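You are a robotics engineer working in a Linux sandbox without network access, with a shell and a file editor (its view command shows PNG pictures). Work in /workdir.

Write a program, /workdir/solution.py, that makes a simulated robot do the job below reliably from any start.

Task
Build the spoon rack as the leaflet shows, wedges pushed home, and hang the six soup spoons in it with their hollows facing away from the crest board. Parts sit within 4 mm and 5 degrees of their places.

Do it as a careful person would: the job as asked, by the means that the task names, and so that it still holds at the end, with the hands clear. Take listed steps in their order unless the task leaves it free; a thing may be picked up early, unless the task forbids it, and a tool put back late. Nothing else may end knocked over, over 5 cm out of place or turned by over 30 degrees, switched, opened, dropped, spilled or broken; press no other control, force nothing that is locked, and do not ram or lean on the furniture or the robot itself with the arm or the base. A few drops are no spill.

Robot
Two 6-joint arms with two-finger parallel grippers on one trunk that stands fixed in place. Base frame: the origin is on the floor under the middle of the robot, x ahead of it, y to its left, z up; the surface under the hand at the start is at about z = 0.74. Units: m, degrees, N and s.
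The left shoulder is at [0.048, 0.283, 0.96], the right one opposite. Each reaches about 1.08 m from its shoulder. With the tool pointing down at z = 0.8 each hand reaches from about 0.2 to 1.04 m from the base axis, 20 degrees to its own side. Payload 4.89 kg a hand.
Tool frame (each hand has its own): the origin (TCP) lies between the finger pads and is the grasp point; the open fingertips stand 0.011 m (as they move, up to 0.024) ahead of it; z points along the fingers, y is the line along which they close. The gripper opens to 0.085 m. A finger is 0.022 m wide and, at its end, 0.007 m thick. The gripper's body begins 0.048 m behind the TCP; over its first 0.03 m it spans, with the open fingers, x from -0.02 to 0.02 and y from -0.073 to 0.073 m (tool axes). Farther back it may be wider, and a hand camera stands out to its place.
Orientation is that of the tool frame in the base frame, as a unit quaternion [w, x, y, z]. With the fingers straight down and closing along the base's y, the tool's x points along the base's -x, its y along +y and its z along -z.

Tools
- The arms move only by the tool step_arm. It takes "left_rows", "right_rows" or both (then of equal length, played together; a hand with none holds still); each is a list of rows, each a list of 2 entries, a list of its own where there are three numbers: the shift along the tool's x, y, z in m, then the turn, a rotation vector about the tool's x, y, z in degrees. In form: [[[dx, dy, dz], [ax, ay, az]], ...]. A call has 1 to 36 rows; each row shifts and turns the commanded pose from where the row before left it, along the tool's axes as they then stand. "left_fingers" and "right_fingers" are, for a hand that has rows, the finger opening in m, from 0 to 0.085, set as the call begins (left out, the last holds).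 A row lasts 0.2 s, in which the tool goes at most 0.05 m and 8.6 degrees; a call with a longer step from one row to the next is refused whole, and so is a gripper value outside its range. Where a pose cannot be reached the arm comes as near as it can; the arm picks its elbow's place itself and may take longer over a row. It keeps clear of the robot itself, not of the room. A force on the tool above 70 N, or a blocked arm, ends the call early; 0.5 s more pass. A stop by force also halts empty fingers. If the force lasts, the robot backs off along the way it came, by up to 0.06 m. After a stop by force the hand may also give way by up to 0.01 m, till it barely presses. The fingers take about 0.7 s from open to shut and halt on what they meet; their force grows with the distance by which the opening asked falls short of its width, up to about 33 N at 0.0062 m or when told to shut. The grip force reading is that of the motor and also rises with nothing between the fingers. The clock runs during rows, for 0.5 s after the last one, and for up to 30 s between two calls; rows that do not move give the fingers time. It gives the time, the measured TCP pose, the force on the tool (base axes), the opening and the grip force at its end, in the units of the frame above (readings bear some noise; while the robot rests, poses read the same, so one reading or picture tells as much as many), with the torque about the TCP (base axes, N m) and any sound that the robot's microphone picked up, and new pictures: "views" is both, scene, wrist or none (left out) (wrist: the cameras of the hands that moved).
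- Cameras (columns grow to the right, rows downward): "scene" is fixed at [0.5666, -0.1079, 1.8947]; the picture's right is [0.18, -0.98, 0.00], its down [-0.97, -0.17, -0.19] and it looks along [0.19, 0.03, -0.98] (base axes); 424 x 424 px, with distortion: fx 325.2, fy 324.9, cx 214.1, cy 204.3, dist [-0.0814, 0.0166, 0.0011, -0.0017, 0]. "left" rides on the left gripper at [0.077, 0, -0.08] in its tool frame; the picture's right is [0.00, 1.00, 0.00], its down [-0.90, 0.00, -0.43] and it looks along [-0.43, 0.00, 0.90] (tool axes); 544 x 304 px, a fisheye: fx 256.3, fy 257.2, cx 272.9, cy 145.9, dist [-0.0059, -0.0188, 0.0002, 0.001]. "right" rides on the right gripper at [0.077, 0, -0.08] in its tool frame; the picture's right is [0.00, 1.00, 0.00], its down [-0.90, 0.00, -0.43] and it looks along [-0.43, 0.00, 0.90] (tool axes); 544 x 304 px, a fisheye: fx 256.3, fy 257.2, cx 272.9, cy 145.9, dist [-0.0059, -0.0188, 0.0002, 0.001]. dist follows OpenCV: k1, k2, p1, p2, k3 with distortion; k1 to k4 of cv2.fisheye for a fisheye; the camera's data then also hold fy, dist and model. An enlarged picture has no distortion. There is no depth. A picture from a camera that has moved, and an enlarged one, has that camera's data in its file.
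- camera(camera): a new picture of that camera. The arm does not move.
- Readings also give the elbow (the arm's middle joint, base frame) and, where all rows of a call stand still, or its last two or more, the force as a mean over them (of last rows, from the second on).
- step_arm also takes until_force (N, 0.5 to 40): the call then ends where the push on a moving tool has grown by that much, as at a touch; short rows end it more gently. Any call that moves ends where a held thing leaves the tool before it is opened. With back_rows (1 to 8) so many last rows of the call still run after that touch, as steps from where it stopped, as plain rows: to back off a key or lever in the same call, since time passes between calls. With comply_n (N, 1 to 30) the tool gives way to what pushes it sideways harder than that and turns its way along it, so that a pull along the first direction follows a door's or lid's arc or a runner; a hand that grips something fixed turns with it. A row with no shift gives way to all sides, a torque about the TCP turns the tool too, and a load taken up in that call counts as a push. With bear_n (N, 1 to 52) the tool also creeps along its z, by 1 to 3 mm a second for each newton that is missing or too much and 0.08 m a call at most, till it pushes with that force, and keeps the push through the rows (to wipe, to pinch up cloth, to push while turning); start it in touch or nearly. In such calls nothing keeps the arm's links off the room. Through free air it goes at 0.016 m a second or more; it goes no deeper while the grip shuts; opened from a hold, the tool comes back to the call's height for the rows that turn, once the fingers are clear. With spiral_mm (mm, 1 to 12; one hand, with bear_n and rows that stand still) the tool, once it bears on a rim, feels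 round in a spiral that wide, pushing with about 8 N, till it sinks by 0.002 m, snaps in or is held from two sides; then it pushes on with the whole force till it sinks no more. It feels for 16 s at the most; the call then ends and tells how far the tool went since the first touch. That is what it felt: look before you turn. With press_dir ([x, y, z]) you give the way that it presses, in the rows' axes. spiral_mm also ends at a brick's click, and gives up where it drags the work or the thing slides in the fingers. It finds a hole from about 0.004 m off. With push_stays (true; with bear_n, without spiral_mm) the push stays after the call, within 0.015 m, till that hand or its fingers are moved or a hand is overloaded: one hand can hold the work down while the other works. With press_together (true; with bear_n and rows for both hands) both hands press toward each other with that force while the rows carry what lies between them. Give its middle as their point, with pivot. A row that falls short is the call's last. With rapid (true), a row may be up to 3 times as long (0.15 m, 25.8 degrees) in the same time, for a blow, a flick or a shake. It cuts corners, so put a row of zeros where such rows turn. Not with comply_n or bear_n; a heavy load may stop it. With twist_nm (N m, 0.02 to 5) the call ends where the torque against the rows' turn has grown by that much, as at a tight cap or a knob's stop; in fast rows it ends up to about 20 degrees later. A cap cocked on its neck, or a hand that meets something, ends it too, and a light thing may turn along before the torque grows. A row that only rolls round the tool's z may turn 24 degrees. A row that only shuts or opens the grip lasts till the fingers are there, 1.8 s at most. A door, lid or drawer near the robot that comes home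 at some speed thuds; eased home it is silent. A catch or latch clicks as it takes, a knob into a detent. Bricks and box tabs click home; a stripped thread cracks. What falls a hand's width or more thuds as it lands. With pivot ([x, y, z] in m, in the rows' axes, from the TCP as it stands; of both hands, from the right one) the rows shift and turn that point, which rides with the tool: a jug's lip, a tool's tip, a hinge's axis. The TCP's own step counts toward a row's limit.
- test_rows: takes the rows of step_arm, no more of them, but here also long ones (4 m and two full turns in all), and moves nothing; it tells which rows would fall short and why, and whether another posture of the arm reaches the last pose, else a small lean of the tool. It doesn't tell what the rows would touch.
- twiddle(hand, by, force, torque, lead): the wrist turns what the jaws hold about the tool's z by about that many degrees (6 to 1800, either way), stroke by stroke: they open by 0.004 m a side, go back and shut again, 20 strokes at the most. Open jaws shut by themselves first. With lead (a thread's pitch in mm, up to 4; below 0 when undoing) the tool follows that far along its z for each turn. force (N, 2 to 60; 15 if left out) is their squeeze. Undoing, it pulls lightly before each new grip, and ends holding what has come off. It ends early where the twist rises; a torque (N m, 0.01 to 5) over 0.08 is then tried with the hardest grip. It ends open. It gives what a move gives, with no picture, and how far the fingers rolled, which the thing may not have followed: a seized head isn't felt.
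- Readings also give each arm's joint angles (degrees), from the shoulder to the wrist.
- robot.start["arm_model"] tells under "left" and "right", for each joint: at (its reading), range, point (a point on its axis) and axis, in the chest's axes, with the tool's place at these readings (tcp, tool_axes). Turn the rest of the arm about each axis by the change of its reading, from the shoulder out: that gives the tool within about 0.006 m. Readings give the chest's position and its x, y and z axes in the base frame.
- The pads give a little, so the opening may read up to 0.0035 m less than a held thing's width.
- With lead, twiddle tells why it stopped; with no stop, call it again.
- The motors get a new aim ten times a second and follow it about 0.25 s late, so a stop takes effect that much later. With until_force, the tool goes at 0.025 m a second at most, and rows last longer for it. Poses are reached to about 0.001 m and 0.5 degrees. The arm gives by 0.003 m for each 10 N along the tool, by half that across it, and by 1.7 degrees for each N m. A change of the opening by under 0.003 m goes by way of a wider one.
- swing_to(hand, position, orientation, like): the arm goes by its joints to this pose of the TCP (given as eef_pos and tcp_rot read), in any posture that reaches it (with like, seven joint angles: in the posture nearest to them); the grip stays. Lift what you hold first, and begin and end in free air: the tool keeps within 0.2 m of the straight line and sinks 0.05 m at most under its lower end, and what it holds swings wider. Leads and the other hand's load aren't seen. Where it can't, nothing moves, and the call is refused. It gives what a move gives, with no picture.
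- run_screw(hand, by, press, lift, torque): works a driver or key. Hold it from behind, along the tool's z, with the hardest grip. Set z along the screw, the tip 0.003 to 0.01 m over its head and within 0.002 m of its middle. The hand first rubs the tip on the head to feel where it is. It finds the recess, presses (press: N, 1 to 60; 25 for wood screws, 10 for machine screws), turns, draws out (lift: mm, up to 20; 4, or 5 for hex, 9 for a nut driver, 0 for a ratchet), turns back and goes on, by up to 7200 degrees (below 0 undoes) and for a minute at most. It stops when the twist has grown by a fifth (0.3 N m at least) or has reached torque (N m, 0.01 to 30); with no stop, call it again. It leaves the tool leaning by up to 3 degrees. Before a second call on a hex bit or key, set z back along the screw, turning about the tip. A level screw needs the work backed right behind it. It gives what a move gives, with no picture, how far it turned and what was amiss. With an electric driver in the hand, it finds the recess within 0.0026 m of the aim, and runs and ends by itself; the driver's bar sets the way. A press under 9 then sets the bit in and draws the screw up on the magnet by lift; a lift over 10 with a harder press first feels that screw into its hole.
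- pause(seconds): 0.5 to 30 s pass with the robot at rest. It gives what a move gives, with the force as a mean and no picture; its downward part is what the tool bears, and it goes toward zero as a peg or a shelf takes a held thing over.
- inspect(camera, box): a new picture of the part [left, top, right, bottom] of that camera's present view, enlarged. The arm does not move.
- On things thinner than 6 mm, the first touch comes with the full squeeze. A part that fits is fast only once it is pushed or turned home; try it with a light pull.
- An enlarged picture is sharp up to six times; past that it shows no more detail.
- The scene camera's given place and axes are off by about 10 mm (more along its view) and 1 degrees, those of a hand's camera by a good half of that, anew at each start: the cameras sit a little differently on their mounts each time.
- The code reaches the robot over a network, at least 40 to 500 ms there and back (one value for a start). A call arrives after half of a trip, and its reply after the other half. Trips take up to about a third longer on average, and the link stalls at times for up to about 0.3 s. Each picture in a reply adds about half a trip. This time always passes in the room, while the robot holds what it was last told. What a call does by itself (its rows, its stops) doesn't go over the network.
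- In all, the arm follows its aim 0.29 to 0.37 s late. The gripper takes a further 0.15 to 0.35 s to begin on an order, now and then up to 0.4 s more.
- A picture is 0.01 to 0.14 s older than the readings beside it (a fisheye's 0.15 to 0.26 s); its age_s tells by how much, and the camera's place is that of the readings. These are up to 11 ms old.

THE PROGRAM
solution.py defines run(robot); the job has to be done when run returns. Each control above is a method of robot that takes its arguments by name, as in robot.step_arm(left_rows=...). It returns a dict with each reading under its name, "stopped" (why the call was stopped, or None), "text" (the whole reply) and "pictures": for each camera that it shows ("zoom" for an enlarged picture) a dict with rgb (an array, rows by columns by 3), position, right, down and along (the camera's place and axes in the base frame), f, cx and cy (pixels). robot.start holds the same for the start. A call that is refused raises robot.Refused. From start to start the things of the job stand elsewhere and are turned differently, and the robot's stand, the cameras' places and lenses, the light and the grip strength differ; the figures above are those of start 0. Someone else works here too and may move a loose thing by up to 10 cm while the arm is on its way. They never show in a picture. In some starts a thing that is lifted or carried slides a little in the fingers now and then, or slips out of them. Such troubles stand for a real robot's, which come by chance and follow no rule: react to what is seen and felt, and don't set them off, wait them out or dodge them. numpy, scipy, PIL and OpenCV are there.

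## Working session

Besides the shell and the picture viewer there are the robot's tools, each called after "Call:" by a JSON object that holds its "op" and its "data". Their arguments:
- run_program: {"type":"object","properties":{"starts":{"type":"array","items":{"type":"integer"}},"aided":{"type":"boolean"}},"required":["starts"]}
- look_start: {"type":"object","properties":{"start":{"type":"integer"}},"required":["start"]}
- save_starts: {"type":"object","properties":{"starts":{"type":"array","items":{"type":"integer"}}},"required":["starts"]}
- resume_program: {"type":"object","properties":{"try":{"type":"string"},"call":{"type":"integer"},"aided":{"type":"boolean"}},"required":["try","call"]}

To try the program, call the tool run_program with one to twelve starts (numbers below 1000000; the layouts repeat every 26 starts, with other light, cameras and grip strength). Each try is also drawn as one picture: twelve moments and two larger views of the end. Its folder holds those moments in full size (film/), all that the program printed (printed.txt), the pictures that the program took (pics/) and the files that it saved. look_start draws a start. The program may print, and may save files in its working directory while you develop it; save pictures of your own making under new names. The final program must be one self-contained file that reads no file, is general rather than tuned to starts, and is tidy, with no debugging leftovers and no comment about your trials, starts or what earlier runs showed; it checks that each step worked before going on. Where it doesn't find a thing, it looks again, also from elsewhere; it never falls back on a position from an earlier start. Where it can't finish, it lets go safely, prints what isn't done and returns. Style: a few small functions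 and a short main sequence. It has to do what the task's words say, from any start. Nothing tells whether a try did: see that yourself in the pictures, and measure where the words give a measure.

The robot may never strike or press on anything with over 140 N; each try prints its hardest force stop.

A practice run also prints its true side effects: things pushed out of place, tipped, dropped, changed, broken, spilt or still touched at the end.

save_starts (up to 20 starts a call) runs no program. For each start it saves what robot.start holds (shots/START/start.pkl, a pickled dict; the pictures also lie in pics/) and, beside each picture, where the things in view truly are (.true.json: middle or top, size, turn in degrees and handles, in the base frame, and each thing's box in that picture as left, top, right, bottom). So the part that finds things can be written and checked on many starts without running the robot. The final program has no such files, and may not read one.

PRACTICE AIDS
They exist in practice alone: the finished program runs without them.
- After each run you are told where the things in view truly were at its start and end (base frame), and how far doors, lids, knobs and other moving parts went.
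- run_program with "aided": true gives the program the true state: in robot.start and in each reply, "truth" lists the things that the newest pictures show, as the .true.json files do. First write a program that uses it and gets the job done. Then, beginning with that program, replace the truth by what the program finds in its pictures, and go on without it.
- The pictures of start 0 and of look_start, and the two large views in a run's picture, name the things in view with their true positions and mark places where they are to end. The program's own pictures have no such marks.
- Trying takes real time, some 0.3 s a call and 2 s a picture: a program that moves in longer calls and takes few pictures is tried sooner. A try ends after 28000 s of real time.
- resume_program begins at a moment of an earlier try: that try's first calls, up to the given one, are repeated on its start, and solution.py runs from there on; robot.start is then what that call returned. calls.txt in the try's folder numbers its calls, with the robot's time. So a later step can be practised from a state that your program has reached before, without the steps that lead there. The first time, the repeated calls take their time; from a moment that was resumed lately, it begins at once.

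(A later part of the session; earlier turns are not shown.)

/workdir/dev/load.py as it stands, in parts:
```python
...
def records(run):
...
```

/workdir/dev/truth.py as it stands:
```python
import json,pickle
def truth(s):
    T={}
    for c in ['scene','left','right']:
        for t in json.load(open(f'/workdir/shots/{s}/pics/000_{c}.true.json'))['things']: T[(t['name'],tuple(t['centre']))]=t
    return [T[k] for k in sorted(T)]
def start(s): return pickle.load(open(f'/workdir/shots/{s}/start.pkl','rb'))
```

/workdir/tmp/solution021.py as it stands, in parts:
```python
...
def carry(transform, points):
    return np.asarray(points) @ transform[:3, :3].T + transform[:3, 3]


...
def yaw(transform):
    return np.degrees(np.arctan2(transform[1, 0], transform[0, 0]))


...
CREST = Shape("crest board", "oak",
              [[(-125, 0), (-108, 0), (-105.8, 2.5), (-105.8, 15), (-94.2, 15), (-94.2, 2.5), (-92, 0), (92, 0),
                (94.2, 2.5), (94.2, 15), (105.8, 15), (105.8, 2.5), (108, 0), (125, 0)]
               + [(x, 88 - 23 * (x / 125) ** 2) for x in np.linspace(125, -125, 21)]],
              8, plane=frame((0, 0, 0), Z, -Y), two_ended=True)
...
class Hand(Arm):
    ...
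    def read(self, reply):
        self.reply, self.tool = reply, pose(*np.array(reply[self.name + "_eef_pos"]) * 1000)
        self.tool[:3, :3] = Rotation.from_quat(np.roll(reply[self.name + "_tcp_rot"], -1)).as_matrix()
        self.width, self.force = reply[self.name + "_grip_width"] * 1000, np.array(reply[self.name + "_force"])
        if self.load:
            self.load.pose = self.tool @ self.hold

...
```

```bash
cd /workdir; sed -n '/crest was laid/,$p' runs/022_start116/log.txt | cut -c1-210 | grep -v "^     [lr] #.*n[0-9]*   at.*w85" | head -70
```

```text
!! TROUBLE no grip: the crest was laid down at [704. 228. 744.]
== review  #411 cpu129
     l #412 t978 n12   at [ 483.4  510.7 1116.5] err [ 0.   1.  -0.3] 0.4 F [ 1.   0.6 -0.8] w30.4   
     r #413 t980 n8   at [ 783.9 -392.7 1059.5] err [-2.   0.5  2.2] 0.5 F [-1.8  0.  -0.3] w0.0   
     r #415 t982 n3   at [ 809.6 -293.6 1056.5] err [ 0.   1.1 -3. ] 0.3 F [-0.1  0.2  0. ] w0.0   
     r #417 t985 n4   at [ 824.3 -171.7 1059.3] err [ 1.8 -0.8 -0.2] 0.4 F [ 0.1 -0.1  0.2] w0.0   
     r #419 t988 n8   at [ 848.2  -39.5 1058. ] err [ 0.  -0.4  0.7] 0.3 F [ 0.7 -0.2 -0.3] w0.0   
     r #421 t992 n8   at [ 876.1   93.1 1052.7] err [ 0.4  0.4 -0.1] 0.2 F [0.4 0.5 0.4] w0.0   
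     r #423 t994 n4   at [ 782.7  244.1 1043.7] err [-2.7 -1.4  1.2] 0.4 F [-0.4 -0.3 -0.1] w0.0   
     r #425 t997 n3   at [738.5 329.6 998.2] err [ 2.8  0.3 -0.6] 0.2 F [-0.5 -0.1  0.5] w0.0   
     r #427 t1004 n21   at [ 615.2 -416.2  999.4] err [-0.3  0.8  0.9] 0.4 F [-0.1  1.   0.4] w0.0   
     r #429 t1009 n14   at [ 472.1 -285.4 1118.3] err [0.6 0.6 1.5] 0.3 F [-0.4 -0.4 -0.3] w0.0   
     l #430 t1012 n12   at [ 932.2  408.8 1007.7] err [ 1.  -1.1 -0.3] 0.3 F [ 0.2  0.9 -1. ] w30.2   
  found lo[ 718 -416  760] lo[ 722 -514  747] lo[ 675 -293  759] sh[ 877 -229  761] sh[ 892 -306  759] sh[ 939 -442  755] sp[ 891 -305  743] sp[ 719 -338  743]
== build  #431 cpu145
 - verify side #431 cpu145
     l #432 t1030 n14   at [838.  -37.4 971.9] err [1.5 0.5 0.2] 0.4 F [-0.1 -0.2 -0.1] w30.2   
   fit foot+ [120] sup 0.83 seen 397 [-0.7  0.6 -0.  -0.  -0.  -0. ] TRUE-belief [-0.  -0.1 -0. ] yaw 0.0 tilt 0/0 
     l #434 t1035 n14   at [784.4  -8.1 945.3] err [-0.1  0.3  0.7] 0.4 F [ 0.  -0.1 -0.3] w30.2   
   fit foot+ [120, 121] sup 0.84 seen 1585 [-0.   0.2  0.  -0.   0.  -0.1] TRUE-belief [-0.2 -0.1 -0. ] yaw 0.1 tilt 0/0 
   fit side [120, 121] sup 0.81 seen 324 [ 0.   0.1  0.8  0.1 -0.1  0. ] TRUE-belief [-0.2 -0.1 -0.8] yaw 0.1 tilt 0/0 
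   fit side [120, 121] sup 0.80 seen 324 [ 0.   0.1 -5.1  0.1 -0.1  0. ] TRUE-belief [-0.2 -0.1 -0.9] yaw 0.1 tilt 0/0 
   fit side [120, 121] sup 0.57 seen 355 [ 0.5  0.4 -1.6  0.4 -0.3  0.2] TRUE-belief [ -0.6   0.3 -10.4] yaw -0.1 tilt 0/1 
   fit side [120, 121] sup 0.51 seen 399 [ 0.3  0.4 -1.2  0.2 -0.2  0.1] TRUE-belief [ -0.5   0.2 -16.8] yaw 0.1 tilt 0/0 
  TRUE rack: si[100.    1.8  85. ] y0 t0 si[-99.5   2.1  85. ] y0 t0
 - verify side #435 cpu146
   fit side [120, 121] sup 0.85 seen 183 [-1.   0.7 -0.3 -0.3  0.2  0.1] TRUE-belief [-0.8 -1.8  0.3] yaw 0.1 tilt 0/0 
   fit side [120, 121] sup 0.88 seen 184 [-0.2 -0.2 -4.5  0.1  0.6  0.3] TRUE-belief [ 0.  -0.9 -1.5] yaw -0.2 tilt 0/1 
   fit side [120, 121] sup 0.65 seen 212 [-0.8  0.4 -2.  -0.4 -0.   0.2] TRUE-belief [ -0.5  -1.5 -10. ] yaw -0.1 tilt 0/0 
   fit side [120, 121] sup 0.65 seen 223 [ 0.4 -1.2 -1.  -0.3 -0.4  0.9] TRUE-belief [  1.   -0.1 -17. ] yaw -0.7 tilt 0/1 
  TRUE rack: si[100.    1.8  85. ] y0 t0 si[-99.5   2.1  85. ] y0 t0
 - verify shelf #435 cpu146
   fit shelf [120, 121] sup 0.83 seen 521 [-0.1 -0.   0.2 -0.7  0.  -0.1] TRUE-belief [-0.5 -0.2 -0.2] yaw 0.2 tilt 0/1 
   fit shelf [120, 121] sup 0.82 seen 522 [-0.1  0.  -5.7 -0.7  0.  -0.1] TRUE-belief [-0.5 -0.2 -0.2] yaw 0.3 tilt 0/1 
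   fit shelf [120, 121] sup 0.49 seen 523 [ 1.  -1.4 -2.7 -1.6 -1.   0.4] TRUE-belief [-1.7 -1.5 -9.3] yaw -0.2 tilt 0/2 
   fit shelf [120, 121] sup 0.51 seen 523 [ 1.2 -0.7 -7.5 -1.7 -1.5  0.7] TRUE-belief [ -1.   -1.6 -10.5] yaw -0.6 tilt 0/2 
  TRUE rack: sh[  0.7  14.  144. ] y0 t0 sh[  0.1 -40.3  94. ] y0 t0
 - verify shelf #435 cpu147
   fit shelf [120, 121] sup 0.81 seen 319 [-0.5  0.1  0.4  0.1 -0.2  0. ] TRUE-belief [-0.5 -0.3 -0.4] yaw 0.1 tilt 0/0 
   fit shelf [120, 121] sup 0.82 seen 320 [-0.5  0.1 -5.6  0.1 -0.3  0. ] TRUE-belief [-0.5 -0.4 -0.4] yaw 0.1 tilt 0/0 
   fit shelf [120, 121] sup 0.54 seen 300 [-0.2 -0.5 -0.8  0.9 -0.2  0.3] TRUE-belief [ -1.   -0.7 -11.2] yaw -0.1 tilt 0/1 
   fit shelf [120, 121] sup 0.48 seen 289 [-0.3 -0.9 -2.4  1.  -0.8  0.1] TRUE-belief [ -1.5  -0.6 -15.6] yaw 0.0 tilt 0/1 
  TRUE rack: sh[  0.7  14.  144. ] y0 t0 sh[  0.1 -40.3  94. ] y0 t0
 - verify wedge #435 cpu147
   fit wedge [120, 121] sup 0.93 seen 98 [-0.8 -0.3  0.6 -0.4  0.4 -0.5] TRUE-belief [0.4 0.2 0.4] yaw -0.4 tilt 1/1 
   fit wedge [120, 121] sup 0.85 seen 98 [ 5.2 -0.3  0.6 -0.3  0.4 -0.6] TRUE-belief [0.4 0.3 0.4] yaw -0.3 tilt 1/1 
   fit wedge [120, 121] sup 0.50 seen 99 [ 1.5  0.2  0.7  0.   0.3 -0.4] TRUE-belief [-0.3  9.9  0.3] yaw -0.5 tilt 1/0 
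   fit wedge [120, 121] sup 0.36 seen 95 [-3.5  1.   0.9 -0.1  0.3  1. ] TRUE-belief [-0.9 21.   0.2] yaw -1.9 tilt 1/0 
  TRUE rack: we[-98.   14.1 156. ] y-180 t0 we[-98.5 -39.3 107. ] y-180 t1 we[ 98.9 -39.4 107. ] y-1 t1 we[ 98.5  14.1 156. ] y0 t1
 - verify wedge #435 cpu147
   fit wedge [120, 121] sup 0.83 seen 47 [-1.   0.5  0.4  0.5 -0.2  0.2] TRUE-belief [-0.  -1.2  0.6] yaw -0.1 tilt 1/1 
   fit wedge [120, 121] sup 0.82 seen 47 [ 4.8  0.7  0.1  0.4 -0.1  0.3] TRUE-belief [-0.2 -1.4  0.9] yaw -0.1 tilt 1/0 
   fit wedge [120, 121] sup 0.83 seen 47 [10.5  0.8 -0.1  0.4 -0.   0.3] TRUE-belief [-0.3 -1.7  1.1] yaw -0.2 tilt 1/0 
   fit wedge [120, 121] sup 0.79 seen 21 [-3.9 -0.6 -0.1  0.1 -0.1 -0.6] TRUE-belief [  3.5 -21.8   1.1] yaw 0.7 tilt 1/0 
  TRUE rack: we[-98.   14.1 156. ] y-180 t0 we[-98.5 -39.3 107. ] y-180 t1 we[ 98.9 -39.4 107. ] y-1 t1 we[ 98.5  14.1 156. ] y0 t1
 - verify wedge #435 cpu148
   fit wedge [120, 121] sup 0.82 seen 57 [-0.4  0.3  0.8 -0.1 -0.1 -0.2] TRUE-belief [-0.1  0.3 -0.8] yaw 0.4 tilt 1/0 
   fit wedge [120, 121] sup 0.61 seen 63 [-3.8  0.7  0.7 -0.2  0.2  0.1] TRUE-belief [-0.8  9.7 -0.7] yaw 0.0 tilt 1/0 
   fit wedge [120, 121] sup 0.67 seen 58 [ 2.  -0.3  0.4  0.2  0.2 -1. ] TRUE-belief [-1.8  9.8 -0.4] yaw 1.1 tilt 1/0 
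   fit wedge [120, 121] sup 0.53 seen 59 [-2.  -0.9 -0.3 -0.   0.  -0. ] TRUE-belief [-3.6 19.7  0.3] yaw 0.2 tilt 1/0 
  TRUE rack: we[-98.   14.1 156. ] y-180 t0 we[-98.5 -39.3 107. ] y-180 t1 we[ 98.9 -39.4 107. ] y-1 t1 we[ 98.5  14.1 156. ] y0 t1
 - verify wedge #435 cpu148
   fit wedge [120, 121] sup 0.00 seen 0 [0. 0. 0. 0. 0. 0.] TRUE-belief [-0.8 -0.6 -0. ] yaw 0.1 tilt 0/0 
   fit wedge [120, 121] sup 0.00 seen 0 [0. 0. 0. 0. 0. 0.] TRUE-belief [-0.  -6.6 -0. ] yaw 0.1 tilt 0/0 
   fit wedge [120, 121] sup 0.00 seen 0 [0. 0. 0. 0. 0. 0.] TRUE-belief [  0.7 -12.6  -0. ] yaw 0.1 tilt 0/0 
   fit wedge [120, 121] sup 0.00 seen 0 [0. 0. 0. 0. 0. 0.] TRUE-belief [  1.4 -18.5  -0. ] yaw 0.1 tilt 0/0 
     l #436 t1042 n10   at [ 802.3  159.9 1041.7] err [-1.4  0.7  1.1] 0.3 F [ 0.5 -0.7  0.2] w30.2   
   fit foot+ [121, 122] sup 0.81 seen 1897 [ 0.3 -0.2  0.   0.   0.   0.1] TRUE-belief [-0.1  0.1 -0. ] yaw 0.1 tilt 0/0 
   fit wedge [121, 122] sup 0.93 seen 49 [ 0.1 -0.4 -0.1  0.3  0.   0.1] TRUE-belief [-0.2 -0.2  0.1] yaw -0.0 tilt 0/0 
   fit wedge [121, 122] sup 0.91 seen 49 [ 6.1 -0.4 -0.1  0.2  0.   0.1] TRUE-belief [-0.2 -0.3  0.1] yaw 0.0 tilt 0/0 
```

```bash
cd /workdir; for s in 107 108 110 111 112 114 115 118 121 123 124; do echo "== $s"; sed -n '/crest was laid/,$p' runs/022_start$s/log.txt | grep -E "^!!| - (grasp|perch|put_down)" | cut -c1-110 | sed 's/ - grasp crest board/g/; s/ tw0 bank0.*cost/ /; s/!! TROUBLE//; s/crest board//; s/cpu[0-9]*//' | tr '\n' ';' | cut -c1-700; echo; done
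```

```text
== 107
 no grip: the crest was laid down at [676. 386. 744.];g left w72 at[114  -1  36] lean90  6.4 to [907.7 389.   -2.4] #4; - put_down  #434 ;g left w72 at[-107   -4   36] lean90  3.0 to [899.9 -56.2 -86.1]; - perch  #450 ; the  is not where it was;g left w72 at[-110   -1   36] lean90  7.4 to [907.7 389.   -2.4]; the  slipped out of the left hand;g left w72 at[-112    1   36] lean90  7.8 to [907.7 389.   -2.4]; - put_down  #534 ;g left w72 at[-109   -2   36] lean90  2.5 to [899.8 -56.2 -86.3]; - perch  #549 ; - put_down  #596 ; the  did not go into the forks;

== 108
 no grip: the crest was laid down at [1014.  387.  744.];g left w72 at[-109   -2   36] lean90  2.1 to [893.8  -7.4 -92. ]; - perch  #362 ; the  slipped out of the left hand;g left w72 at[-109   -2   36] lean90  2.1 to [893.6  -7.8 -92.2]; - perch  #404 ; the  slipped out of the left hand;g left w72 at[-109   -2   36] lean90  2.1 to [893.7  -7.4 -92. ]; - perch  #440 ;g right w8 at[-8  0 44] lean40  0.5 to seat #452 ; the fingers did not get hold of the ;

== 110
 no grip: the crest was laid down at [817. 457. 744.];g left w72 at[-112    3   36] lean90  11.0 to [712.9 283.3 -58.5; - put_down  #425 ; no grip brings the  nearer to its place;g left w72 at[-109   -2   36] lean90  2.3 to [932.8 -16.5 -90.3]; - perch  #471 ; - put_down  #511 ; no free way for the left arm; - perch  #527 ; - put_down  #566 ; no free way for the left arm; - put_down  #566 ;

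== 111
 no grip: the crest was laid down at [738. 230. 744.];g left w72 at[-112    1   36] lean90  5.0 to [823.9 419.9  -2.8]; - put_down  #541 ;g left w72 at[112   3  36] lean90  13.2 to [724.1 224.8 -65.9] #; - put_down  #556 ;g left w72 at[-107   -4   36] lean90  1.5 to [945.8 -50.9 -84.3]; - perch  #573 ; - put_down  #624 ; the  slipped out of the left hand; no grip brings the  nearer to its place; no grip brings the  nearer to its place;

== 112
 no grip: the crest was laid down at [750. 460. 744.];g left w72 at[-112    3   36] lean90  5.5 to [724.7 218.1  63.1]; - put_down  #386 ;g left w72 at[-107   -4   36] lean90  1.7 to [911.1 -14.7 -90.1]; the  has been moved;g left w72 at[-107   -4   36] lean90  1.6 to [911.1 -15.2 -90.1]; - perch  #434 ; the  slipped out of the left hand; no grip brings the  nearer to its place;

== 114
 no grip: the crest was laid down at [655. 388. 744.];g left w72 at[-107   -4   36] lean90  1.5 to [903.5 -27.9 -91.5]; - perch  #428 ; the  slipped out of the left hand;g left w72 at[-107   -4   36] lean90  1.9 to [903.7 -28.6 -91.5]; - perch  #468 ; the  is not where it was; no grip brings the  nearer to its place;

== 115
 no grip: the crest was laid down at [1038.  407.  744.];g left w72 at[112   3  36] lean90  6.7 to [773.9 418.3  -2.8] #3; - put_down  #376 ;g left w72 at[-107   -4   36] lean90  1.5 to [915.3 -13.1 -92. ]; - perch  #391 ; - put_down  #434 ; the  slipped out of the left hand; no grip brings the  nearer to its place; no grip brings the  nearer to its place;

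== 118
 no grip: the crest was laid down at [783. 355. 744.];g right w72 at[107  -4  36] lean90  1.8 to [911.  -64.8 -82.8] #48; - perch  #490 ; the  slipped out of the right hand; no grip brings the  nearer to its place; no grip brings the  nearer to its place;

== 121
 no grip: the crest was laid down at [729. 333. 744.];g left w72 at[-109   -2   36] lean90  2.4 to [879.9  41.  -80.5]; - perch  #453 ; the  slipped out of the left hand;g left w72 at[-112    3   36] lean90  5.5 to [709.7 371.3  68.4]; - put_down  #490 ;g left w72 at[-107   -4   36] lean90  1.7 to [880.   41.2 -80.4]; - perch  #505 ; the  is not where it was; no grip brings the  nearer to its place;

== 123
 no grip: the crest was laid down at [691. 338. 744.];g left w72 at[-109   -2   36] lean90  2.1 to [893.5  22.3 -83.8]; - perch  #490 ; the  is not where it was; the  is not where it was; the  is not where it was;

== 124
 no grip: the crest was laid down at [753. 311. 744.];g left w72 at[-112    1   36] lean90  7.4 to [1051.4  288.8  -34; - put_down  #411 ; the  slipped out of the left hand;g right w72 at[109  -2  36] lean90  2.5 to [943.5 -43.5 -86.5] #; the  slipped out of the right hand;g right w72 at[107  -4  36] lean90  1.7 to [943.4 -43.3 -86.5] #; - perch  #487 ; - put_down  #524 ; the  slipped out of the right hand;
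```

```bash
cd /workdir; for s in 107 108 123; do echo "== $s"; grep -m1 -B3 -A17 " - perch" runs/022_start$s/log.txt | cut -c1-190 | sed "s/{'until_force'/{/"; done; cat > tmp/q4.py <<'E'
exec(open('/workdir/dev/load.py').read())
for s in (107,108,110,111,112,114,115,116,118,121,123,124):
    R=records(f'022_start{s}'); out=[]
    for i,v in enumerate(R):
        if v.get('load') is not None and v['poses'][v['load']][0]=='crest board' and v['width']>50:
            P=v['poses'][v['load']][1]; T=[t for t in v['truth'] if t['name']=='crest board']
            site=v['poses'][0][1]
            if T: out.append('%d d%s y%.1f t%.0f w%.0f'%(i,((np.array(T[0]['centre'])*1000-carry(P,CREST.centre))@site[:3,:3]).round(),(T[0]['yaw']-yaw(P)+90)%180-90,T[0]['tilt'],v['width']))
    print(s,' | '.join(out[:4]))
E
python3 tmp/q4.py
```

```text
== 107
     l #448 t1057 n1  {: 5} at [790.6 419.3 758.3] err [ 1.1 -0.2  0.1] 0.2 F [-0.1 -0.6 -0.5] w85.2   
     l #449 t1059 n1 open 0.0  at [790.3 419.6 760.1] err [0.8 0.1 1.9] 0.2 F [-0.6  0.8  3.9] w69.9   
     l #450 t1061 n6   at [789.6 419.4 793.6] err [ 0.1 -0.1  1.4] 0.2 F [ 0.2  0.2 -1.2] w69.6   
 - perch  #450 cpu142
     carry z [43, 63, 84, 105, 122, 140, 180, 218, 250, 268, 279, 289]
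     l #451 t1067 n24   at [ 876.1   60.4 1027.8] err [0.8 1.3 0.4] 0.5 F [ 0.8  1.3 -2.5] w69.2   
   fit crest board [126] sup 0.28 seen 111 [-5.1 -0.  -3.8 -1.1 -1.5  0.8] TRUE-belief [62.9 19.9 -1.2] yaw 31.3 tilt 2/2 
   fit crest board [126] sup 0.70 seen 53 [-10.9  -0.1   2.8  -1.1   2.    1. ] TRUE-belief [53.8 27.  -0.9] yaw 27.7 tilt 2/2 
     l #453 t1069 n5  {: 5} at [ 882.1   69.4 1012.5] err [2.8 0.9 1.1] 0.3 F [ 0.   0.4 -0.9] w69.2   
     l #454 t1070 n1  {: 5} at [ 880.4   68.9 1011.8] err [2.6 0.4 1.2] 0.5 F [-0.7 -0.7 -0.8] w69.2   
     carry z [276, 273, 270, 267, 264, 261, 259, 256, 253, 250, 247, 244]
     l #455 t1076 n23  {: 1.5} at [879.3  68.3 977. ] err [ 1.5 -0.2  0.4] 0.6 F [-1.2 -0.1  0.1] w69.2   
     l #456 t1077 n1 open 85.0  at [879.2  68.8 977.2] err [1.4 0.3 0.6] 0.3 F [ 0.4 -0.4 -0.3] w85.1   
     l #457 t1079 n4   at [847.2  93.  978.2] err [ 0.8 -0.3  0.9] 0.3 F [-0.5  0.2 -0.6] w85.1   
 - locate crest board [899.8 -56.2 971. ] #457 cpu143
     l #458 t1082 n14   at [ 843.5  -18.1 1117.6] err [2.4 1.5 1.1] 0.0 F [ 0.   0.4 -0.1] w85.1   
     l #460 t1085 n6   at [ 793.2  -99.2 1085.8] err [-0.   0.1  1.9] 0.3 F [-0.8 -0.3 -0.3] w85.1   
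   fit crest board [127, 128] sup 0.33 seen 403 [  1.8 -18.2   0.   -0.   -0.    0.2] TRUE-belief [  95.2   71.2 -227. ] yaw 6.9 tilt 90/0 
!! TROUBLE the crest board is not where it was
== review  #461 cpu143
     l #462 t1093 n28   at [ 485.6  509.4 1117.8] err [ 2.2 -0.3  1. ] 0.2 F [-0.1  1.2 -0.4] w85.1   
== 108
     l #360 t898 n5  {: 5} at [966.2 268.9 759.3] err [-0.4 -0.1  0.2] 0.5 F [-0.2  0.4  0.5] w85.0   
     l #361 t900 n1 open 0.0  at [966.2 268.3 760.4] err [-0.4 -0.7  1.3] 0.3 F [ 0.5 -0.8  2.1] w69.7   
     l #362 t903 n6   at [966.  269.  792.5] err [-0.6  0.  -0.6] 0.3 F [ 0.2 -0.1 -0.7] w67.1   
 - perch  #362 cpu114
     carry z [30, 30, 40, 51, 82, 109, 133, 170, 235, 296, 363, 295]
     l #364 t908 n1 open 85.0  at [906.1 266.3 795.9] err [-0.2 -1.3 -0.5] 0.3 F [-0.5  0.2  0.3] w85.0   
     l #364 t908 n34   at [906.1 266.3 795.9] err [-0.2 -1.3 -0.5] 0.3 F [-0.5  0.2  0.3] w85.0   
!! TROUBLE the crest board slipped out of the left hand
== review  #364 cpu114
     l #365 t912 n15   at [ 482.8  505.2 1118. ] err [-0.6 -4.5  1.2] 0.4 F [ 0.6 -0.1 -0.7] w85.0   
     r #366 t915 n12   at [ 837.  -409.6 1028.9] err [-0.3  0.3  0.3] 0.2 F [0.3 1.6 0.1] w0.0   
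     r #368 t918 n7   at [ 686.9 -311.5 1059.1] err [0.2 0.8 0.4] 0.2 F [ 0.  -0.5  0.6] w0.0   
     r #370 t921 n5   at [ 862.6 -206.  1026. ] err [-0.6  0.7 -0.6] 0.3 F [-0.3  0.   0.3] w0.0   
     r #372 t924 n5   at [ 721.4  -66.7 1051. ] err [-0.6 -0.7  1. ] 0.3 F [-0.3 -0.4  0.1] w0.0   
     r #374 t927 n5   at [ 860.6   75.4 1019.4] err [-0.4 -0.7 -0.2] 0.3 F [ 0.2 -0.9  0.6] w0.0   
     r #376 t930 n5   at [ 712.9  220.6 1044.9] err [ 1.1 -0.4  0.2] 0.2 F [ 0.2 -0.5  0.3] w0.0   
     r #378 t934 n14   at [ 470.  -284.7 1116.2] err [-1.5  1.3 -0.6] 0.3 F [ 0.6  0.5 -0.6] w0.0   
     l #379 t937 n10   at [ 885.1  517.5 1046. ] err [-0.7 -2.4 -1.5] 0.5 F [ 0.   0.9 -0.3] w85.0   
     l #381 t941 n7   at [815.2 241.7 999.8] err [-0.3 -1.3  1.3] 0.1 F [-0.2 -0.9 -0.4] w85.0   
  found lo[ 714 -336  761] lo[ 728 -471  751] lo[ 703 -253  760] sh[ 891 -295  759] sh[ 848 -471  759] sh[ 937 -500  753] sp[ 890 -373  743] sp[ 718 -336  743]
== build  #382 cpu127
== 123
     l #488 t1183 n5  {: 5} at [704.  226.1 758.4] err [-0.6 -0.3 -1.2] 0.4 F [-0.7  0.7  0.4] w84.8   
     l #489 t1186 n1 open 0.0  at [704.1 225.6 760.5] err [-0.5 -0.8  0.9] 0.4 F [-1.1  0.   3.1] w70.2   
     l #490 t1188 n6   at [703.3 226.  793.5] err [-1.3 -0.4 -0.1] 0.1 F [ 0.1  1.  -0.5] w68.6   
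 - perch  #490 cpu175
     carry z [53, 85, 68, 62, 62, 72, 128, 188, 236, 259, 274, 288]
     l #491 t1196 n35   at [ 862.7  136.7 1027.2] err [-1.7  0.  -0.2] 0.2 F [-0.9  0.1 -1.4] w67.2   
   fit crest board [150] sup 0.34 seen 141 [-5.9  0.  -0.6  0.4 -3.5 -1. ] TRUE-belief [111.7  84.2  -2.9] yaw 68.5 tilt 2/1 
   fit crest board [150] sup 0.45 seen 132 [ -6.9  -0.1   1.    1.  -14.9  -0.9] TRUE-belief [134.   87.9  -2.3] yaw 79.9 tilt 2/1 
     l #493 t1199 n4  {: 5} at [ 865.4  136.4 1011.8] err [-0.2 -0.2  0.3] 0.4 F [-0.6  0.5 -1. ] w67.2   
     carry z [277, 274, 271, 268, 265, 262, 260, 257, 254, 251, 248, 245]
     l #494 t1204 n23  {: 1.5} at [864.7 136.  978.2] err [-0.9 -0.6  0.7] 0.4 F [-0.3 -0.7 -1.6] w67.2   
     l #495 t1205 n1 open 85.0  at [865.4 135.7 978. ] err [-0.2 -0.9  0.5] 0.3 F [-0.6 -0.9 -0.5] w85.2   
     l #496 t1207 n4   at [827.4 151.8 978.2] err [-1.6 -0.9  0.8] 0.3 F [ 0.8  0.1 -0.1] w85.2   
 - locate crest board [893.5  22.3 971. ] #496 cpu176
     l #497 t1211 n16   at [ 835.2   59.5 1115. ] err [ 0.4  0.6 -1.5] 0.1 F [-1.2 -0.2  0.6] w85.2   
     l #499 t1214 n6   at [ 814.9  -53.  1091.8] err [-1.1 -0.7  0.8] 0.3 F [ 1.  -0.3  0. ] w85.2   
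   fit crest board [151, 152] sup 0.42 seen 463 [ -4.  -16.9  -0.    0.    0.   -0.2] TRUE-belief [  86.7   72.6 -173. ] yaw 62.9 tilt 11/0 
!! TROUBLE the crest board is not where it was
== review  #500 cpu176
     l #501 t1218 n10   at [ 799.3 -318.9  989. ] err [-1.   0.4 -0.7] 0.2 F [-0.8  0.4  0. ] w85.2   
     l #503 t1221 n7   at [ 700.  -172.7 1050.5] err [-0.1  0.8  0.5] 0.4 F [-0.2  0.5 -0.9] w85.2   
107 126 d[-14.  55.  -1.] y29.8 t2 w69 | 158 d[-14.  62.  -5.] y30.5 t4 w67 | 159 d[-14.  62.  -3.] y30.5 t4 w67 | 160 d[-15.  62.  -4.] y29.9 t4 w67
108 140 d[-68. 112.  -6.] y65.0 t5 w67
110 144 d[-16.  67.  -5.] y32.3 t5 w67 | 145 d[-1.  3. -1.] y3.2 t4 w67 | 146 d[-1. -2.  0.] y1.2 t3 w67 | 147 d[-1. -2. -0.] y0.6 t1 w67
111 155 d[-5. 44. -5.] y21.4 t4 w68 | 156 d[-5. 43. -6.] y21.4 t4 w68 | 157 d[-5. 43. -5.] y20.9 t4 w68 | 158 d[-3. 43. -5.] y20.5 t4 w68
112 
114 144 d[-119.  118.   -5.] y-87.5 t4 w67
115 120 d[-13.  55.  -0.] y29.2 t2 w69 | 121 d[-13.  55.  -0.] y29.2 t2 w69 | 122 d[-14.  55.   0.] y29.3 t2 w69 | 123 d[-12.  55.   0.] y28.8 t2 w69
116 126 d[-83. 113.  -4.] y75.2 t3 w68
118 
121 147 d[-123.  116.   -5.] y-83.4 t4 w68
123 150 d[-78. 102.  -2.] y65.0 t2 w67
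124 150 d[  2.  50. -13.] y-23.7 t7 w67 | 151 d[  3.  49. -13.] y-23.3 t8 w67 | 152 d[  2.  50. -13.] y-23.3 t7 w67 | 153 d[  3.  50. -13.] y-23.7 t8 w67
```

```bash
cd /workdir; cat dev/sum.py; for r in 019 020 021 022; do python3 dev/sum.py $r | cut -c1-230; done 2>&1 | head -80
```

```text
# compact summary of run logs: python dev/sum.py 017 [starts]
import sys,glob,re
for d in sorted(glob.glob('/workdir/runs/%s_start*'%sys.argv[1]),key=lambda d:int(d.split('start')[-1])):
    s=d.split('start')[-1]
    if sys.argv[2:] and s not in sys.argv[2:]: continue
    try: L=open(d+'/log.txt').read().split('\n')
    except OSError: continue
    out=[]; k=0; last={}; t=0; prev=''
    for l in L:
        m=re.search(r' t(\d+) n',l); t=m.group(1) if m else t
        if l.startswith('== fill'): out.append(' '+l.split()[2]+':')
        elif l.startswith('== review'): out.append('(rev)')
        elif l.startswith(' - grasp'):
            m=re.search(r'(left|right) w(\d+).*lean(\d+) tw(\d+) bank(-?\d+).*cost (\S+) to (seat)?',l); out.append('%s%s%s%s%s'%(m.group(1)[0].upper(),m.group(3),'t' if m.group(4)!='0' else '','b' if m.group(5)!='0' else '','' if m.group(7) else '>'))
        elif l.startswith(' - insert'): k=0
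        elif l.startswith(' - rake'): out.append('{rake}')
        elif l.startswith(' - regrip'): out.append('g')
        elif l.startswith(' - peck'): k+=1; out.append('+' if k>1 else '')
        elif l.startswith(' - push_home') and not prev.startswith(' - peck'): out.append('^')
        elif l.startswith('!!'): out.append('['+re.sub(r'\b(the|TROUBLE|cherry|ash|spoon) ?','',l[3:])[:38]+']')
        elif 'TRUE rack' in l:
            for p in re.findall(r'(\w\w)\[([^\]]*)\] y(\S+) t(\d+)',l):
                x,y,z=map(float,p[1].split()); last[p[0],round(x/50),round(y/25)]=(x,y,z,int(p[3]))
        if l.startswith(' - '): prev=l
        if 'out of reach' in l and l.startswith('    '): out.append('{reach}')
        if 'thud' in l: out.append('{thud}')
    print(s,'t=%s'%t,''.join(out),L[-2][:12] if len(L)>1 else '')
    print('    we',[(abs(v[0]),v[3]) for k,v in last.items() if k[0]=='we'],'sp',[(int(v[2]),v[3]-90) for k,v in last.items() if k[0]=='sp'])
26 t=1769 R16> 0:L20 1:L0g+++ 2:L10 3:L20(rev) 4:L0>R50 5:L30+ 6:L0>R40 7:L0>L10 8:L50 9:R0 10:R0 11:R30 12:R10++++++++ 13:R0>L10 14:R40t>L10 end cpu385
    we [(99.8, 0), (99.8, 0), (99.5, 0), (99.1, 0)] sp [(144, 1), (144, 0), (144, 0), (98, -2), (98, -8), (98, -6)]
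27 t=1706  0:L0 1:L0 2:L0 3:L10(rev) 4:L50[fingers did not get hold of wedge](rev) 4:L50[fingers did not get hold of wedge](rev) 4:L50 5:L50++++[a wedge did not go in](rev) 5:L50 6:L0 7:L0 8:L0g++ 9:L10 10:L10 11:L0>L10 12:L30 13:
    we [(100.2, 0), (99.0, 0), (99.2, 0), (99.1, 0)] sp [(145, -6), (145, -8), (144, -1), (99, -16), (99, -15), (99, -12)]
28 t=1834 R33>R0>R16>R16> 0:R30g+ 1:L10 2:L20 3:R40[shelf slipped out of right hand](rev) 3:R40(rev) 4:R50+ 5:L30 6:R0 7:L10 8:L60 9:R0 10:L0 11:R40 12:R10 13:R10 14:R24t>R10 end cpu453
    we [(99.4, 1), (98.8, 0), (99.1, 1), (98.1, 1)] sp [(144, 0), (144, -1), (144, 0), (98, -3), (98, -7), (99, -8)]
29 t=2700 R10>R16> 0:R30 1:L10g++ 2:R0 3:R10(rev) 4:R30 5:L50 6:L10>R10++++[a wedge did not go in](rev) 6:L12>[fingers did not get hold of wedge](rev) 6:L45t>R10 7:[a wedge was not found](rev) 7:[a wedge was not found](rev) 7:L78>
    we [(99.4, 0), (98.6, 0), (100.1, 1), (98.0, 180)] sp [(144, -1), (144, -2), (144, 0), (144, 2), (98, -8), (98, -7)]
30 t=2103  0:L20 1:L0 2:L0 3:R10(rev) 4:R50 5:[wedge is not where it was](rev) 5:L30^^^ 6:L0>R10 7:[a wedge was not found](rev)^^^ 7:L20++++[a wedge did not go in](rev) 7:L10+ 8:L50 9:R0 10:R0 11:R20 12:R10 13:R12>L10 14:R24>L10++
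    we [(99.0, 0), (129.0, 0), (99.0, 0), (100.0, 0), (99.0, 1)] sp [(144, 2), (144, 2), (144, -2), (98, -3), (98, -8), (98, -6)]
31 t=1713  0:L30g++++ 1:L10 2:R0 3:R20(rev) 4:R40 5:[wedge is not where it was](rev) 5:L30 6:L0>R10 7:L20[wedge slipped out of left hand](rev) 7:L20 8:L60g+ 9:R0 10:R0+ 11:R30 12:R10 13:R30 14:R10++ end cpu395
    we [(99.7, 0), (99.3, 0), (99.8, 0), (99.3, 0)] sp [(144, 1), (144, 0), (144, -1), (98, -5), (99, -16), (99, -4)]
32 t=1790 R0> 0:L40 1:L10g+ 2:R10 3:L40+(rev) 4:L0>R50 5:L40 6:L0>R40 7:L20+ 8:L60 9:R20>L0 10:R30 11:R48>L0 12:[short is not where it was](rev) 12:R10 13:R24t>L10++ 14:R10 end cpu408
    we [(98.9, 1), (99.7, 0), (99.6, 0), (99.0, 1)] sp [(144, 5), (145, -5), (144, 1), (145, -5), (98, -7), (98, -5), (99, -5)]
33 t=2060 L0>R16>R16> 0:L40 1:L10 2:L10 3:L40(rev) 4:R50 5:L0>L50 6:L0>R40 7:[no grip brings wedge nearer to its pla](rev) 7:[no grip brings wedge nearer to its pla](rev) 7:[no grip brings wedge nearer to its pla](rev) 7:[no grip 
    we [(100.5, 0), (98.1, 0), (100.2, 0)] sp [(144, 2), (144, -1), (144, 0), (98, -6), (98, -9), (99, -10)]
35 t=1848  0:R30 1:L10 2:R0 3:R20(rev) 4:R50 5:L50 6:L0>R10 7:L0>L20[wedge slipped out of left hand](rev) 7:L20 8:R60 9:R0 10:R0 11:R20 12:R30 13:R16>L10++ 14:R16>L10[short slipped out of left hand](rev) 14:R10 end cpu462
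    we [(99.7, 0), (99.5, 0), (98.6, 1), (99.6, 0)] sp [(144, 3), (144, 0), (144, -1), (99, -17), (98, -10), (99, -4)]
36 t=2367  0:L30 1:L10 2:R0[shelf slipped out of right hand](rev) 2:[no grip brings shelf nearer to its pla](rev) 2:R30 3:R20+(rev) 4:[wedge is not where it was](rev) 4:L0>R40+ 5:L30+ 6:L0>R10+ 7:L0>L10 8:L50g+++++++++++[crest boa
    we [(99.5, 0), (100.6, 0), (99.6, 0), (97.5, 1), (100.5, 0)] sp [(144, 3), (145, -5), (144, -1), (99, -6), (98, -7), (98, -6)]
39 t=2317 R0> 0:R0g+ 1:R0 2:R10 3:R0++(rev) 4:R50 5:R30+ 6:R0>R10++++[a wedge did not go in](rev) 6:R10[fingers did not get hold of wedge](rev) 6:R10[fingers did not get hold of wedge](rev) 6:R12t>R10 7:R0t>R10^ 8:R0 9:R20 10:R10 
    we [(99.8, 0), (99.1, 0), (98.8, 0), (98.6, 1)] sp [(144, 1), (144, 2), (144, 2), (99, -12), (98, -5), (99, -11)]
41 t=1440 [short is not where it was](rev)R10>L16> 0:L20 1:L0 2:L0 3:R20+(rev) 4:R50 5:L50 6:L0>R10 7:L12>L10 8:L50[crest board slipped out of left hand](rev) 8:[crest board is not where it was](rev) 8:[crest board is not where it
    we [(99.2, 1), (98.1, 1), (99.4, 1), (96.9, 0)] sp []
34 t=1810  0:L30 1:L10g+ 2:R0 3:R20+(rev) 4:[wedge is not where it was](rev) 4:R10 5:L10 6:L0>R0 7:L10 8:L50 9:R0 10:R0 11:L40 12:R20>L10 13:R10++ 14:R32t>R20^^ end cpu453
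    we [(99.0, 0), (101.0, 0), (99.0, 1), (99.0, 1)] sp [(144, 4), (144, 3), (145, 2), (99, -8), (99, -9), (99, -9)]
37 t=1718  0:R20 1:L10 2:R0 3:R20(rev) 4:L0>R20 5:L40 6:L0>R10 7:L20 8:L60 9:R0 10:R10 11:R32t>L10 12:R0>R10 13:R16b>L10 14:R24>R20 end cpu423
    we [(99.4, 0), (98.6, 0), (98.5, 0), (99.5, 0)] sp [(144, 4), (144, -1), (144, 1), (98, -6), (98, -8), (99, -9)]
38 t=1736 L16> 0:L20 1:L0 2:L0 3:L10(rev) 4:[wedge is not where it was](rev) 4:R40 5:L40 6:L0>R10 7:L12>L0 8:L30 9:R10+ 10:R10 11:R40t>L10 12:R10++ 13:R10++ 14:R20 end cpu485
    we [(99.4, 0), (98.8, 1), (99.1, 1), (99.1, 0)] sp [(144, 4), (145, -4), (144, 1), (98, -4), (98, -5), (99, -11)]
40 t=1953 L16> 0:L40 1:L10 2:R0 3:R20(rev) 4:R40 5:L20 6:L0>R0 7:L10 8:L40 9:R0+ 10:R0 11:R10 12:R0>L10 13:R16>[fingers did not get hold of short ](rev) 13:R16>L10 14:R40t>L20 end cpu471
    we [(99.9, 1), (98.5, 0), (99.6, 1), (98.0, 0)] sp [(144, 0), (144, 4), (144, 1), (98, -7), (98, -7), (98, -8)]
43 t=2761 L16> 0:L30 1:L10 2:L0[shelf slipped out of left hand](rev) 2:L0+ 3:L20(rev) 4:R20+[wedge is not in its place](rev) 4:L0>R40^ 5:L40^ 6:L0>R20 7:R90>[wedge slipped out of right hand](rev) 7:R90>R78>L0[wedge is not in its p
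    we [(99.6, 0), (99.5, 0), (98.9, 0), (98.0, 180)] sp [(144, 4), (144, 0), (144, 2), (99, -7), (99, -8), (98, -3)]
45 t=2072 R16> 0:L20 1:L0 2:L0 3:L20(rev) 4:L0>R50 5:L40 6:L0>R10 7:L24>L0 8:L40 9:R0 10:R10 11:R33>L10 12:R0>L10 13:R0>L10 14:{rake}[no grip brings short nearer to its pla](rev) 14:R16t>[short slipped out of right hand](rev) 14:R
    we [(99.4, 1), (98.8, 1), (97.2, 1), (99.1, 1), (98.1, 0)] sp [(144, 2), (144, 0), (144, 2), (144, 3), (98, -8), (98, -6), (99, -11)]
46 t=2658 R40>R16> 0:R40g++ 1:L10 2:L20 3:L40(rev) 4:R40^ 5:L40^ 6:[wedge is not where it was](rev) 6:R30 7:L0>L20 8:L60 9:R0 10:R12t>L0[long slipped out of left hand](rev) 10:L0 11:R52t>L10 12:R0>[short slipped out of right hand]
    we [(100.1, 0), (99.3, 0), (99.9, 0), (99.4, 0)] sp [(144, 0), (144, -1), (144, 0), (144, 2), (99, -6), (98, -4), (98, 0)]
47 t=2060  0:L30 1:L10 2:R0 3:R30(rev) 4:R40 5:L40 6:L0>R20 7:L30 8:L50 9:R0 10:R0 11:R24t>L10 12:R10++ 13:R12>[fingers did not get hold of short ](rev) 13:R12>[fingers did not get hold of short ](rev) 13:R16>L10 14:R32tb>[short s
    we [(99.3, 0), (98.7, 1), (99.3, 0), (99.8, 0)] sp [(144, 1), (144, 0), (144, 1), (144, 2), (98, -3), (98, -8), (99, -10)]
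49 t=2308 L16> 0:L40 1:L20 2:R10 3:R30(rev) 4:R40^ 5:L40^^ 6:[wedge is not where it was](rev) 6:L0>R10 7:L0>L50 8:R50 9:R0 10:R0[long slipped out of right hand](rev) 10:R0 11:L130>[long is not where it was](rev) 11:L10 12:R40 13:R
    we [(100.0, 0), (98.5, 0), (99.3, 0), (99.2, 0)] sp [(144, 2), (144, -2), (144, 2), (144, 2), (144, -2), (99, -15), (98, -8), (99, -8)]
50 t=2800  0:L30 1:L10 2:R0 3:R30(rev) 4:R10 5:L10 6:L0>[wedge has been moved](rev) 6:L0>R10[wedge slipped out of right hand](rev) 6:R10 7:L0>L20 8:L60g+ 9:R10 10:L40++++++++++[a long did not go in](rev) 10:L0 11:R52t>L10 12:R0>L1
    we [(99.4, 0), (99.6, 0), (99.6, 0), (98.5, 0), (99.5, 0)] sp [(144, -2), (144, 5), (144, 5), (98, -6), (98, -5), (98, -8)]
55 t=2318 R10>R16> 0:R30 1:L10g+ 2:R0 3:R10(rev) 4:R20 5:L40^ 6:L10>R10 7:{rake}[no grip brings wedge nearer to its pla](rev) 7:{rake}[no grip brings wedge nearer to its pla](rev) 7:{rake}[no grip brings wedge nearer to its pla](r
    we [(99.3, 0), (98.7, 1), (99.2, 0)] sp [(144, 0), (144, 0), (144, 1), (98, -6), (98, -7), (99, -11)]
59 t=2030 R0>L0>R16>L16> 0:R50 1:L10 2:R0 3:R30++(rev) 4:R40^ 5:L20 6:L0>R20 7:L40t>L30 8:L60 9:R0 10:R0 11:R32>L10 12:L10 13:R0>L10 14:R40t>L20 end cpu470
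    we [(99.0, 1), (99.2, 0), (98.9, 1), (99.4, 0)] sp [(144, 0), (144, 1), (144, 2), (99, -10), (98, -8), (99, -9)]
61 t=1464  0:R30g+ 1:L10 2:R0 3:R20+(rev) 4:R40 5:L40 6:L0>R10 7:L20 8:L60 9:R10 10:R0++ 11:R20 12:R30 13:R16>L10 14:R16>L20 end cpu115
    we [(99.7, 0), (98.5, 0), (98.6, 0), (99.6, 0), (99.6, 0)] sp [(145, -1), (144, 1), (145, -1), (144, -4), (99, -16), (98, -7), (99, -12)]
65 t=1409 R0> 0:R0 1:R0g+ 2:R20 3:R0(rev) 4:R20 5:R10 6:R12t>R0 7:R0>R0 8:R0 9:R20 10:R10++ 11:R32b>R10 12:R20 13:R0>R10 14:R32b>R20 end cpu131
    we [(99.7, 0), (98.3, 0), (99.3, 0), (98.8, 0)] sp [(145, -8), (145, -9), (144, -5), (144, -1), (99, -15), (98, -8), (99, -13)]
67 t=1787 R20>L16> 0:L30 1:L0 2:L0 3:L20(rev) 4:R40 5:L20 6:L0>R30 7:L0 8:L40g+g+g+g+g+g+g+ 9:R10 10:R0++ 11:R0>L10 12:R10 13:L10 14:R33t>[fingers did not get hold of short ](rev) 14:R24t>L10 end cpu167
    we [(99.3, 0), (99.4, 0), (98.6, 0), (100.1, 0)] sp [(144, -3), (144, 2), (144, -1), (99, -3), (98, -9), (98, -8)]
68 t=1473  0:L0 1:L0 2:L0 3:L0+(rev) 4:L40 5:L20 6:L0+ 7:L40 8:L0 9:L10[long slipped out of left hand](rev) 9:L10 10:L20 11:L10>L10 12:L20 13:L48tb>[fingers did not get hold of short ](rev) 13:L10>L20[short slipped out of left han
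    we [(100.3, 0), (99.4, 0), (98.7, 1), (98.8, 0)] sp [(145, -5), (145, -7), (144, 1), (99, -14), (99, -14), (99, -10)]
70 t=1704 R0>[wedge is not where it was](rev)L16> 0:R30 1:L10 2:R0 3:R0(rev) 4:R10 5:L20^ 6:L12>R0+ 7:L45t>L10 8:L40 9:R0 10:R0++ 11:R24t>[long slipped out of right hand](rev) 11:R24>L10 12:L10 13:R10 14:R10 end cpu202
    we [(99.2, 0), (99.5, 0), (99.8, 0), (99.0, 0)] sp [(144, 1), (144, 0), (144, 0), (98, -3), (99, -9), (98, -5)]
74 t=1710 R0>[short slipped out of right hand](rev)R0>R16>R16> 0:L40 1:L10g++ 2:R10 3:L30(rev) 4:R20 5:L40 6:L0>R20^ 7:L10 8:L40 9:R10 10:R10 11:R24>L10 12:R122t>[fingers did not get hold of short ](rev) 12:R10[short slipped out o
    we [(99.5, 1), (98.6, 1), (99.0, 0), (99.2, 1)] sp [(144, -1), (144, -5), (144, 0), (98, -5), (98, -9), (99, -3)]
77 t=1739  0:L30 1:L10g++ 2:R0 3:R30(rev) 4:R40 5:L20+ 6:L0>R20 7:L33>L20 8:L60 9:R0 10:R12>L0[long has turned in fingers](rev) 10:L0 11:L0b>L10 12:R20 13:R10 14:R10>L20[short slipped out of left hand](rev) 14:L20 end cpu165
    we [(99.0, 1), (99.0, 0), (100.0, 0), (99.0, 0)] sp [(144, 1), (144, -1), (144, 0), (99, -14), (99, -8), (98, -9)]
78 t=1716 R16> 0:L20 1:L0g++ 2:L10 3:L20(rev) 4:[wedge is not where it was](rev) 4:L0>R40 5:L0>L40 6:L0>R40 7:L0>L10 8:L50 9:R0 10:R0++ 11:R10 12:R10 13:R0>L10 14:R40t>L20 end cpu153
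    we [(98.8, 0), (98.9, 1), (98.5, 0), (99.2, 1)] sp [(144, 1), (144, 1), (144, -1), (99, -7), (98, -8), (98, -12)]
79 t=1538  0:L0g+ 1:L0g+ 2:L0 3:L10+(rev) 4:L40^ 5:L40[wedge slipped out of left hand](rev) 5:L40 6:L0++ 7:L0[wedge slipped out of left hand](rev) 7:[wedge is not where it was](rev) 7:L20 8:L0 9:L10 10:L10 11:L0>L10 12:L30 13:L20 
    we [(100.8, 0), (99.0, 0), (99.2, 0), (100.5, 0)] sp [(144, 0), (145, -8), (144, 0), (99, -17), (99, -14), (99, -9)]
80 t=1514 R40>[long has been moved](rev)R0>R20>L16>R16> 0:R30 1:L10 2:R10 3:R40(rev) 4:R20 5:L20 6:R0 7:L0>L20 8:L60 9:R0 10:L0 11:R40 12:R10 13:R40 14:R24t>R20 end cpu199
    we [(99.3, 0), (98.8, 0), (99.0, 0), (99.1, 0)] sp [(144, 0), (144, 0), (144, -2), (98, -6), (99, -17), (99, -10)]
81 t=1414 R10>R16> 0:L30 1:L10g++++++g+++++ 2:R10 3:R0+(rev) 4:R20 5:L40 6:R0 7:L45t>L10 8:L50[crest board slipped out of left hand](rev) 8:[crest board is not where it was](rev) 8:[crest board is not where it was](rev) 8:[crest b
    we [(99.2, 0), (98.1, 1), (99.4, 1), (96.9, 0)] sp []
83 t=1417  0:L30 1:L10 2:R0 3:R20(rev) 4:R40 5:L20 6:L0>R10 7:L20^ 8:L60 9:R0 10:R0 11:R30[long slipped out of right hand](rev) 11:R10 12:R10 13:R30 14:R10 end cpu128
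    we [(99.7, 1), (99.3, 0), (99.8, 0), (98.3, 0)] sp [(144, -1), (144, 0), (144, -1), (99, -9), (99, -16), (98, -8)]
107 t=1412 R10>R16> 0:R30 1:L10 2:R0 3:R10(rev) 4:R20 5:L40 6:R0 7:L45t>L10^ 8:L50[no grip: crest was laid down at [676. ](rev) 8:L90>L90>[crest board is not where it was](rev) 8:L90>[crest board slipped out of left hand](rev) 8:L
    we [(100.4, 0), (97.0, 0), (100.2, 1), (96.3, 1)] sp []
108 t=1156  0:L20 1:L0g+ 2:L0 3:R20(rev) 4:L0>R20 5:L40 6:R0 7:L0 8:L50[no grip: crest was laid down at [1014.](rev) 8:L90>[crest board slipped out of left hand](rev) 8:L90>[crest board slipped out of left hand](rev) 8:L90>R40[fin
    we [(98.4, 0), (98.7, 1), (99.6, 1), (97.6, 1)] sp []
110 t=1496 R0>R16> 0:L30 1:L10 2:R0 3:L30(rev) 4:L0>R40 5:L40^^ 6:L0>R20 7:L20 8:L50[no grip: crest was laid down at [817. ](rev) 8:L90>[no grip brings crest board nearer to i](rev) 8:L90>[no free way for left arm](rev) 8:[no free
    we [(98.7, 0), (99.3, 0), (98.8, 0), (100.2, 0)] sp []
111 t=1704 R0>L0>R16>L16> 0:R50 1:L10 2:R0 3:R40(rev) 4:R30 5:L40 6:L0>R40 7:{rake}[no grip brings wedge nearer to its pla](rev) 7:L40t>L30^ 8:L60[no grip: crest was laid down at [738. ](rev) 8:L90>L90>L90>[crest board slipped out
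    we [(99.3, 0), (98.7, 1), (99.0, 0), (99.1, 1)] sp []
```

```bash
cd /workdir; cat > tmp/q5.py <<'E'
import glob,re
for d in sorted(glob.glob('/workdir/runs/0[12][0129]_start*')):
    try: L=open(d+'/log.txt').read().split('\n')
    except OSError: continue
    if d.split('/')[-1][:3]<'019': continue
    seat=None
    for i,l in enumerate(L):
        if l.startswith('== fill'): seat=l.split()[2]
        if l.startswith(' - insert') and seat in '018' and len(seat)==1:
            j=i+1
            while L[j].startswith('    ') : j+=1
            if not L[j].startswith(' - peck'):
                print(d[-12:],seat,L[j][:50]); print('\n'.join(x[:200] for x in L[i+1:j]))
E
python3 tmp/q5.py | sed "s/{'until_force'/{/" | cut -c1-170
```

```text
/019_start36 8  - regrip  #565 cpu425
     r #563 t1563 n17   at [ 473.1 -287.8 1120.6] err [ 1.6 -1.8  3.8] 0.3 F [-0.4  0.  -0.8] w0.0   
     carry z [309, 231, 166, 164, 169, 170, 169, 166, 166, 207, 291, 339, 298]
     l #565 t1604 n39  {: 2.5} at [ 914.7   24.5 1046.7] err [-1.4 -0.2  2.7] 0.5 F [ 0.1  0.7 -0.5] w8.0 stopped in row 3 (left hand): the force on the tool changed by a
/019_start41 8 !! TROUBLE the crest board slipped out of the left
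     carry z [86, 91, 94, 103, 99, 108, 117, 124, 148, 268, 336, 297]
     l #388 t1129 n1 open 32.0  at [974.7 123.4 892.3] err [-0.1 -0.1  0.4] 0.2 F [ 0.   0.  -0.6] w31.8   
     l #388 t1129 n36  {: 2.5} at [974.7 123.4 892.3] err [-0.1 -0.1  0.4] 0.2 F [ 0.   0.  -0.6] w31.8   
/021_start81 8 !! TROUBLE the crest board slipped out of the left
     carry z [87, 102, 103, 95, 92, 92, 94, 103, 138, 265, 341, 298]
     l #469 t1151 n1 open 32.0  at [ 946.    72.5 1091.4] err [-0.2 -0.3  0.1] 0.0 F [ 0.4  0.5 -0.6] w32.0   
     l #469 t1151 n36  {: 2.5} at [ 946.    72.5 1091.4] err [-0.2 -0.3  0.1] 0.0 F [ 0.4  0.5 -0.6] w32.0   
```

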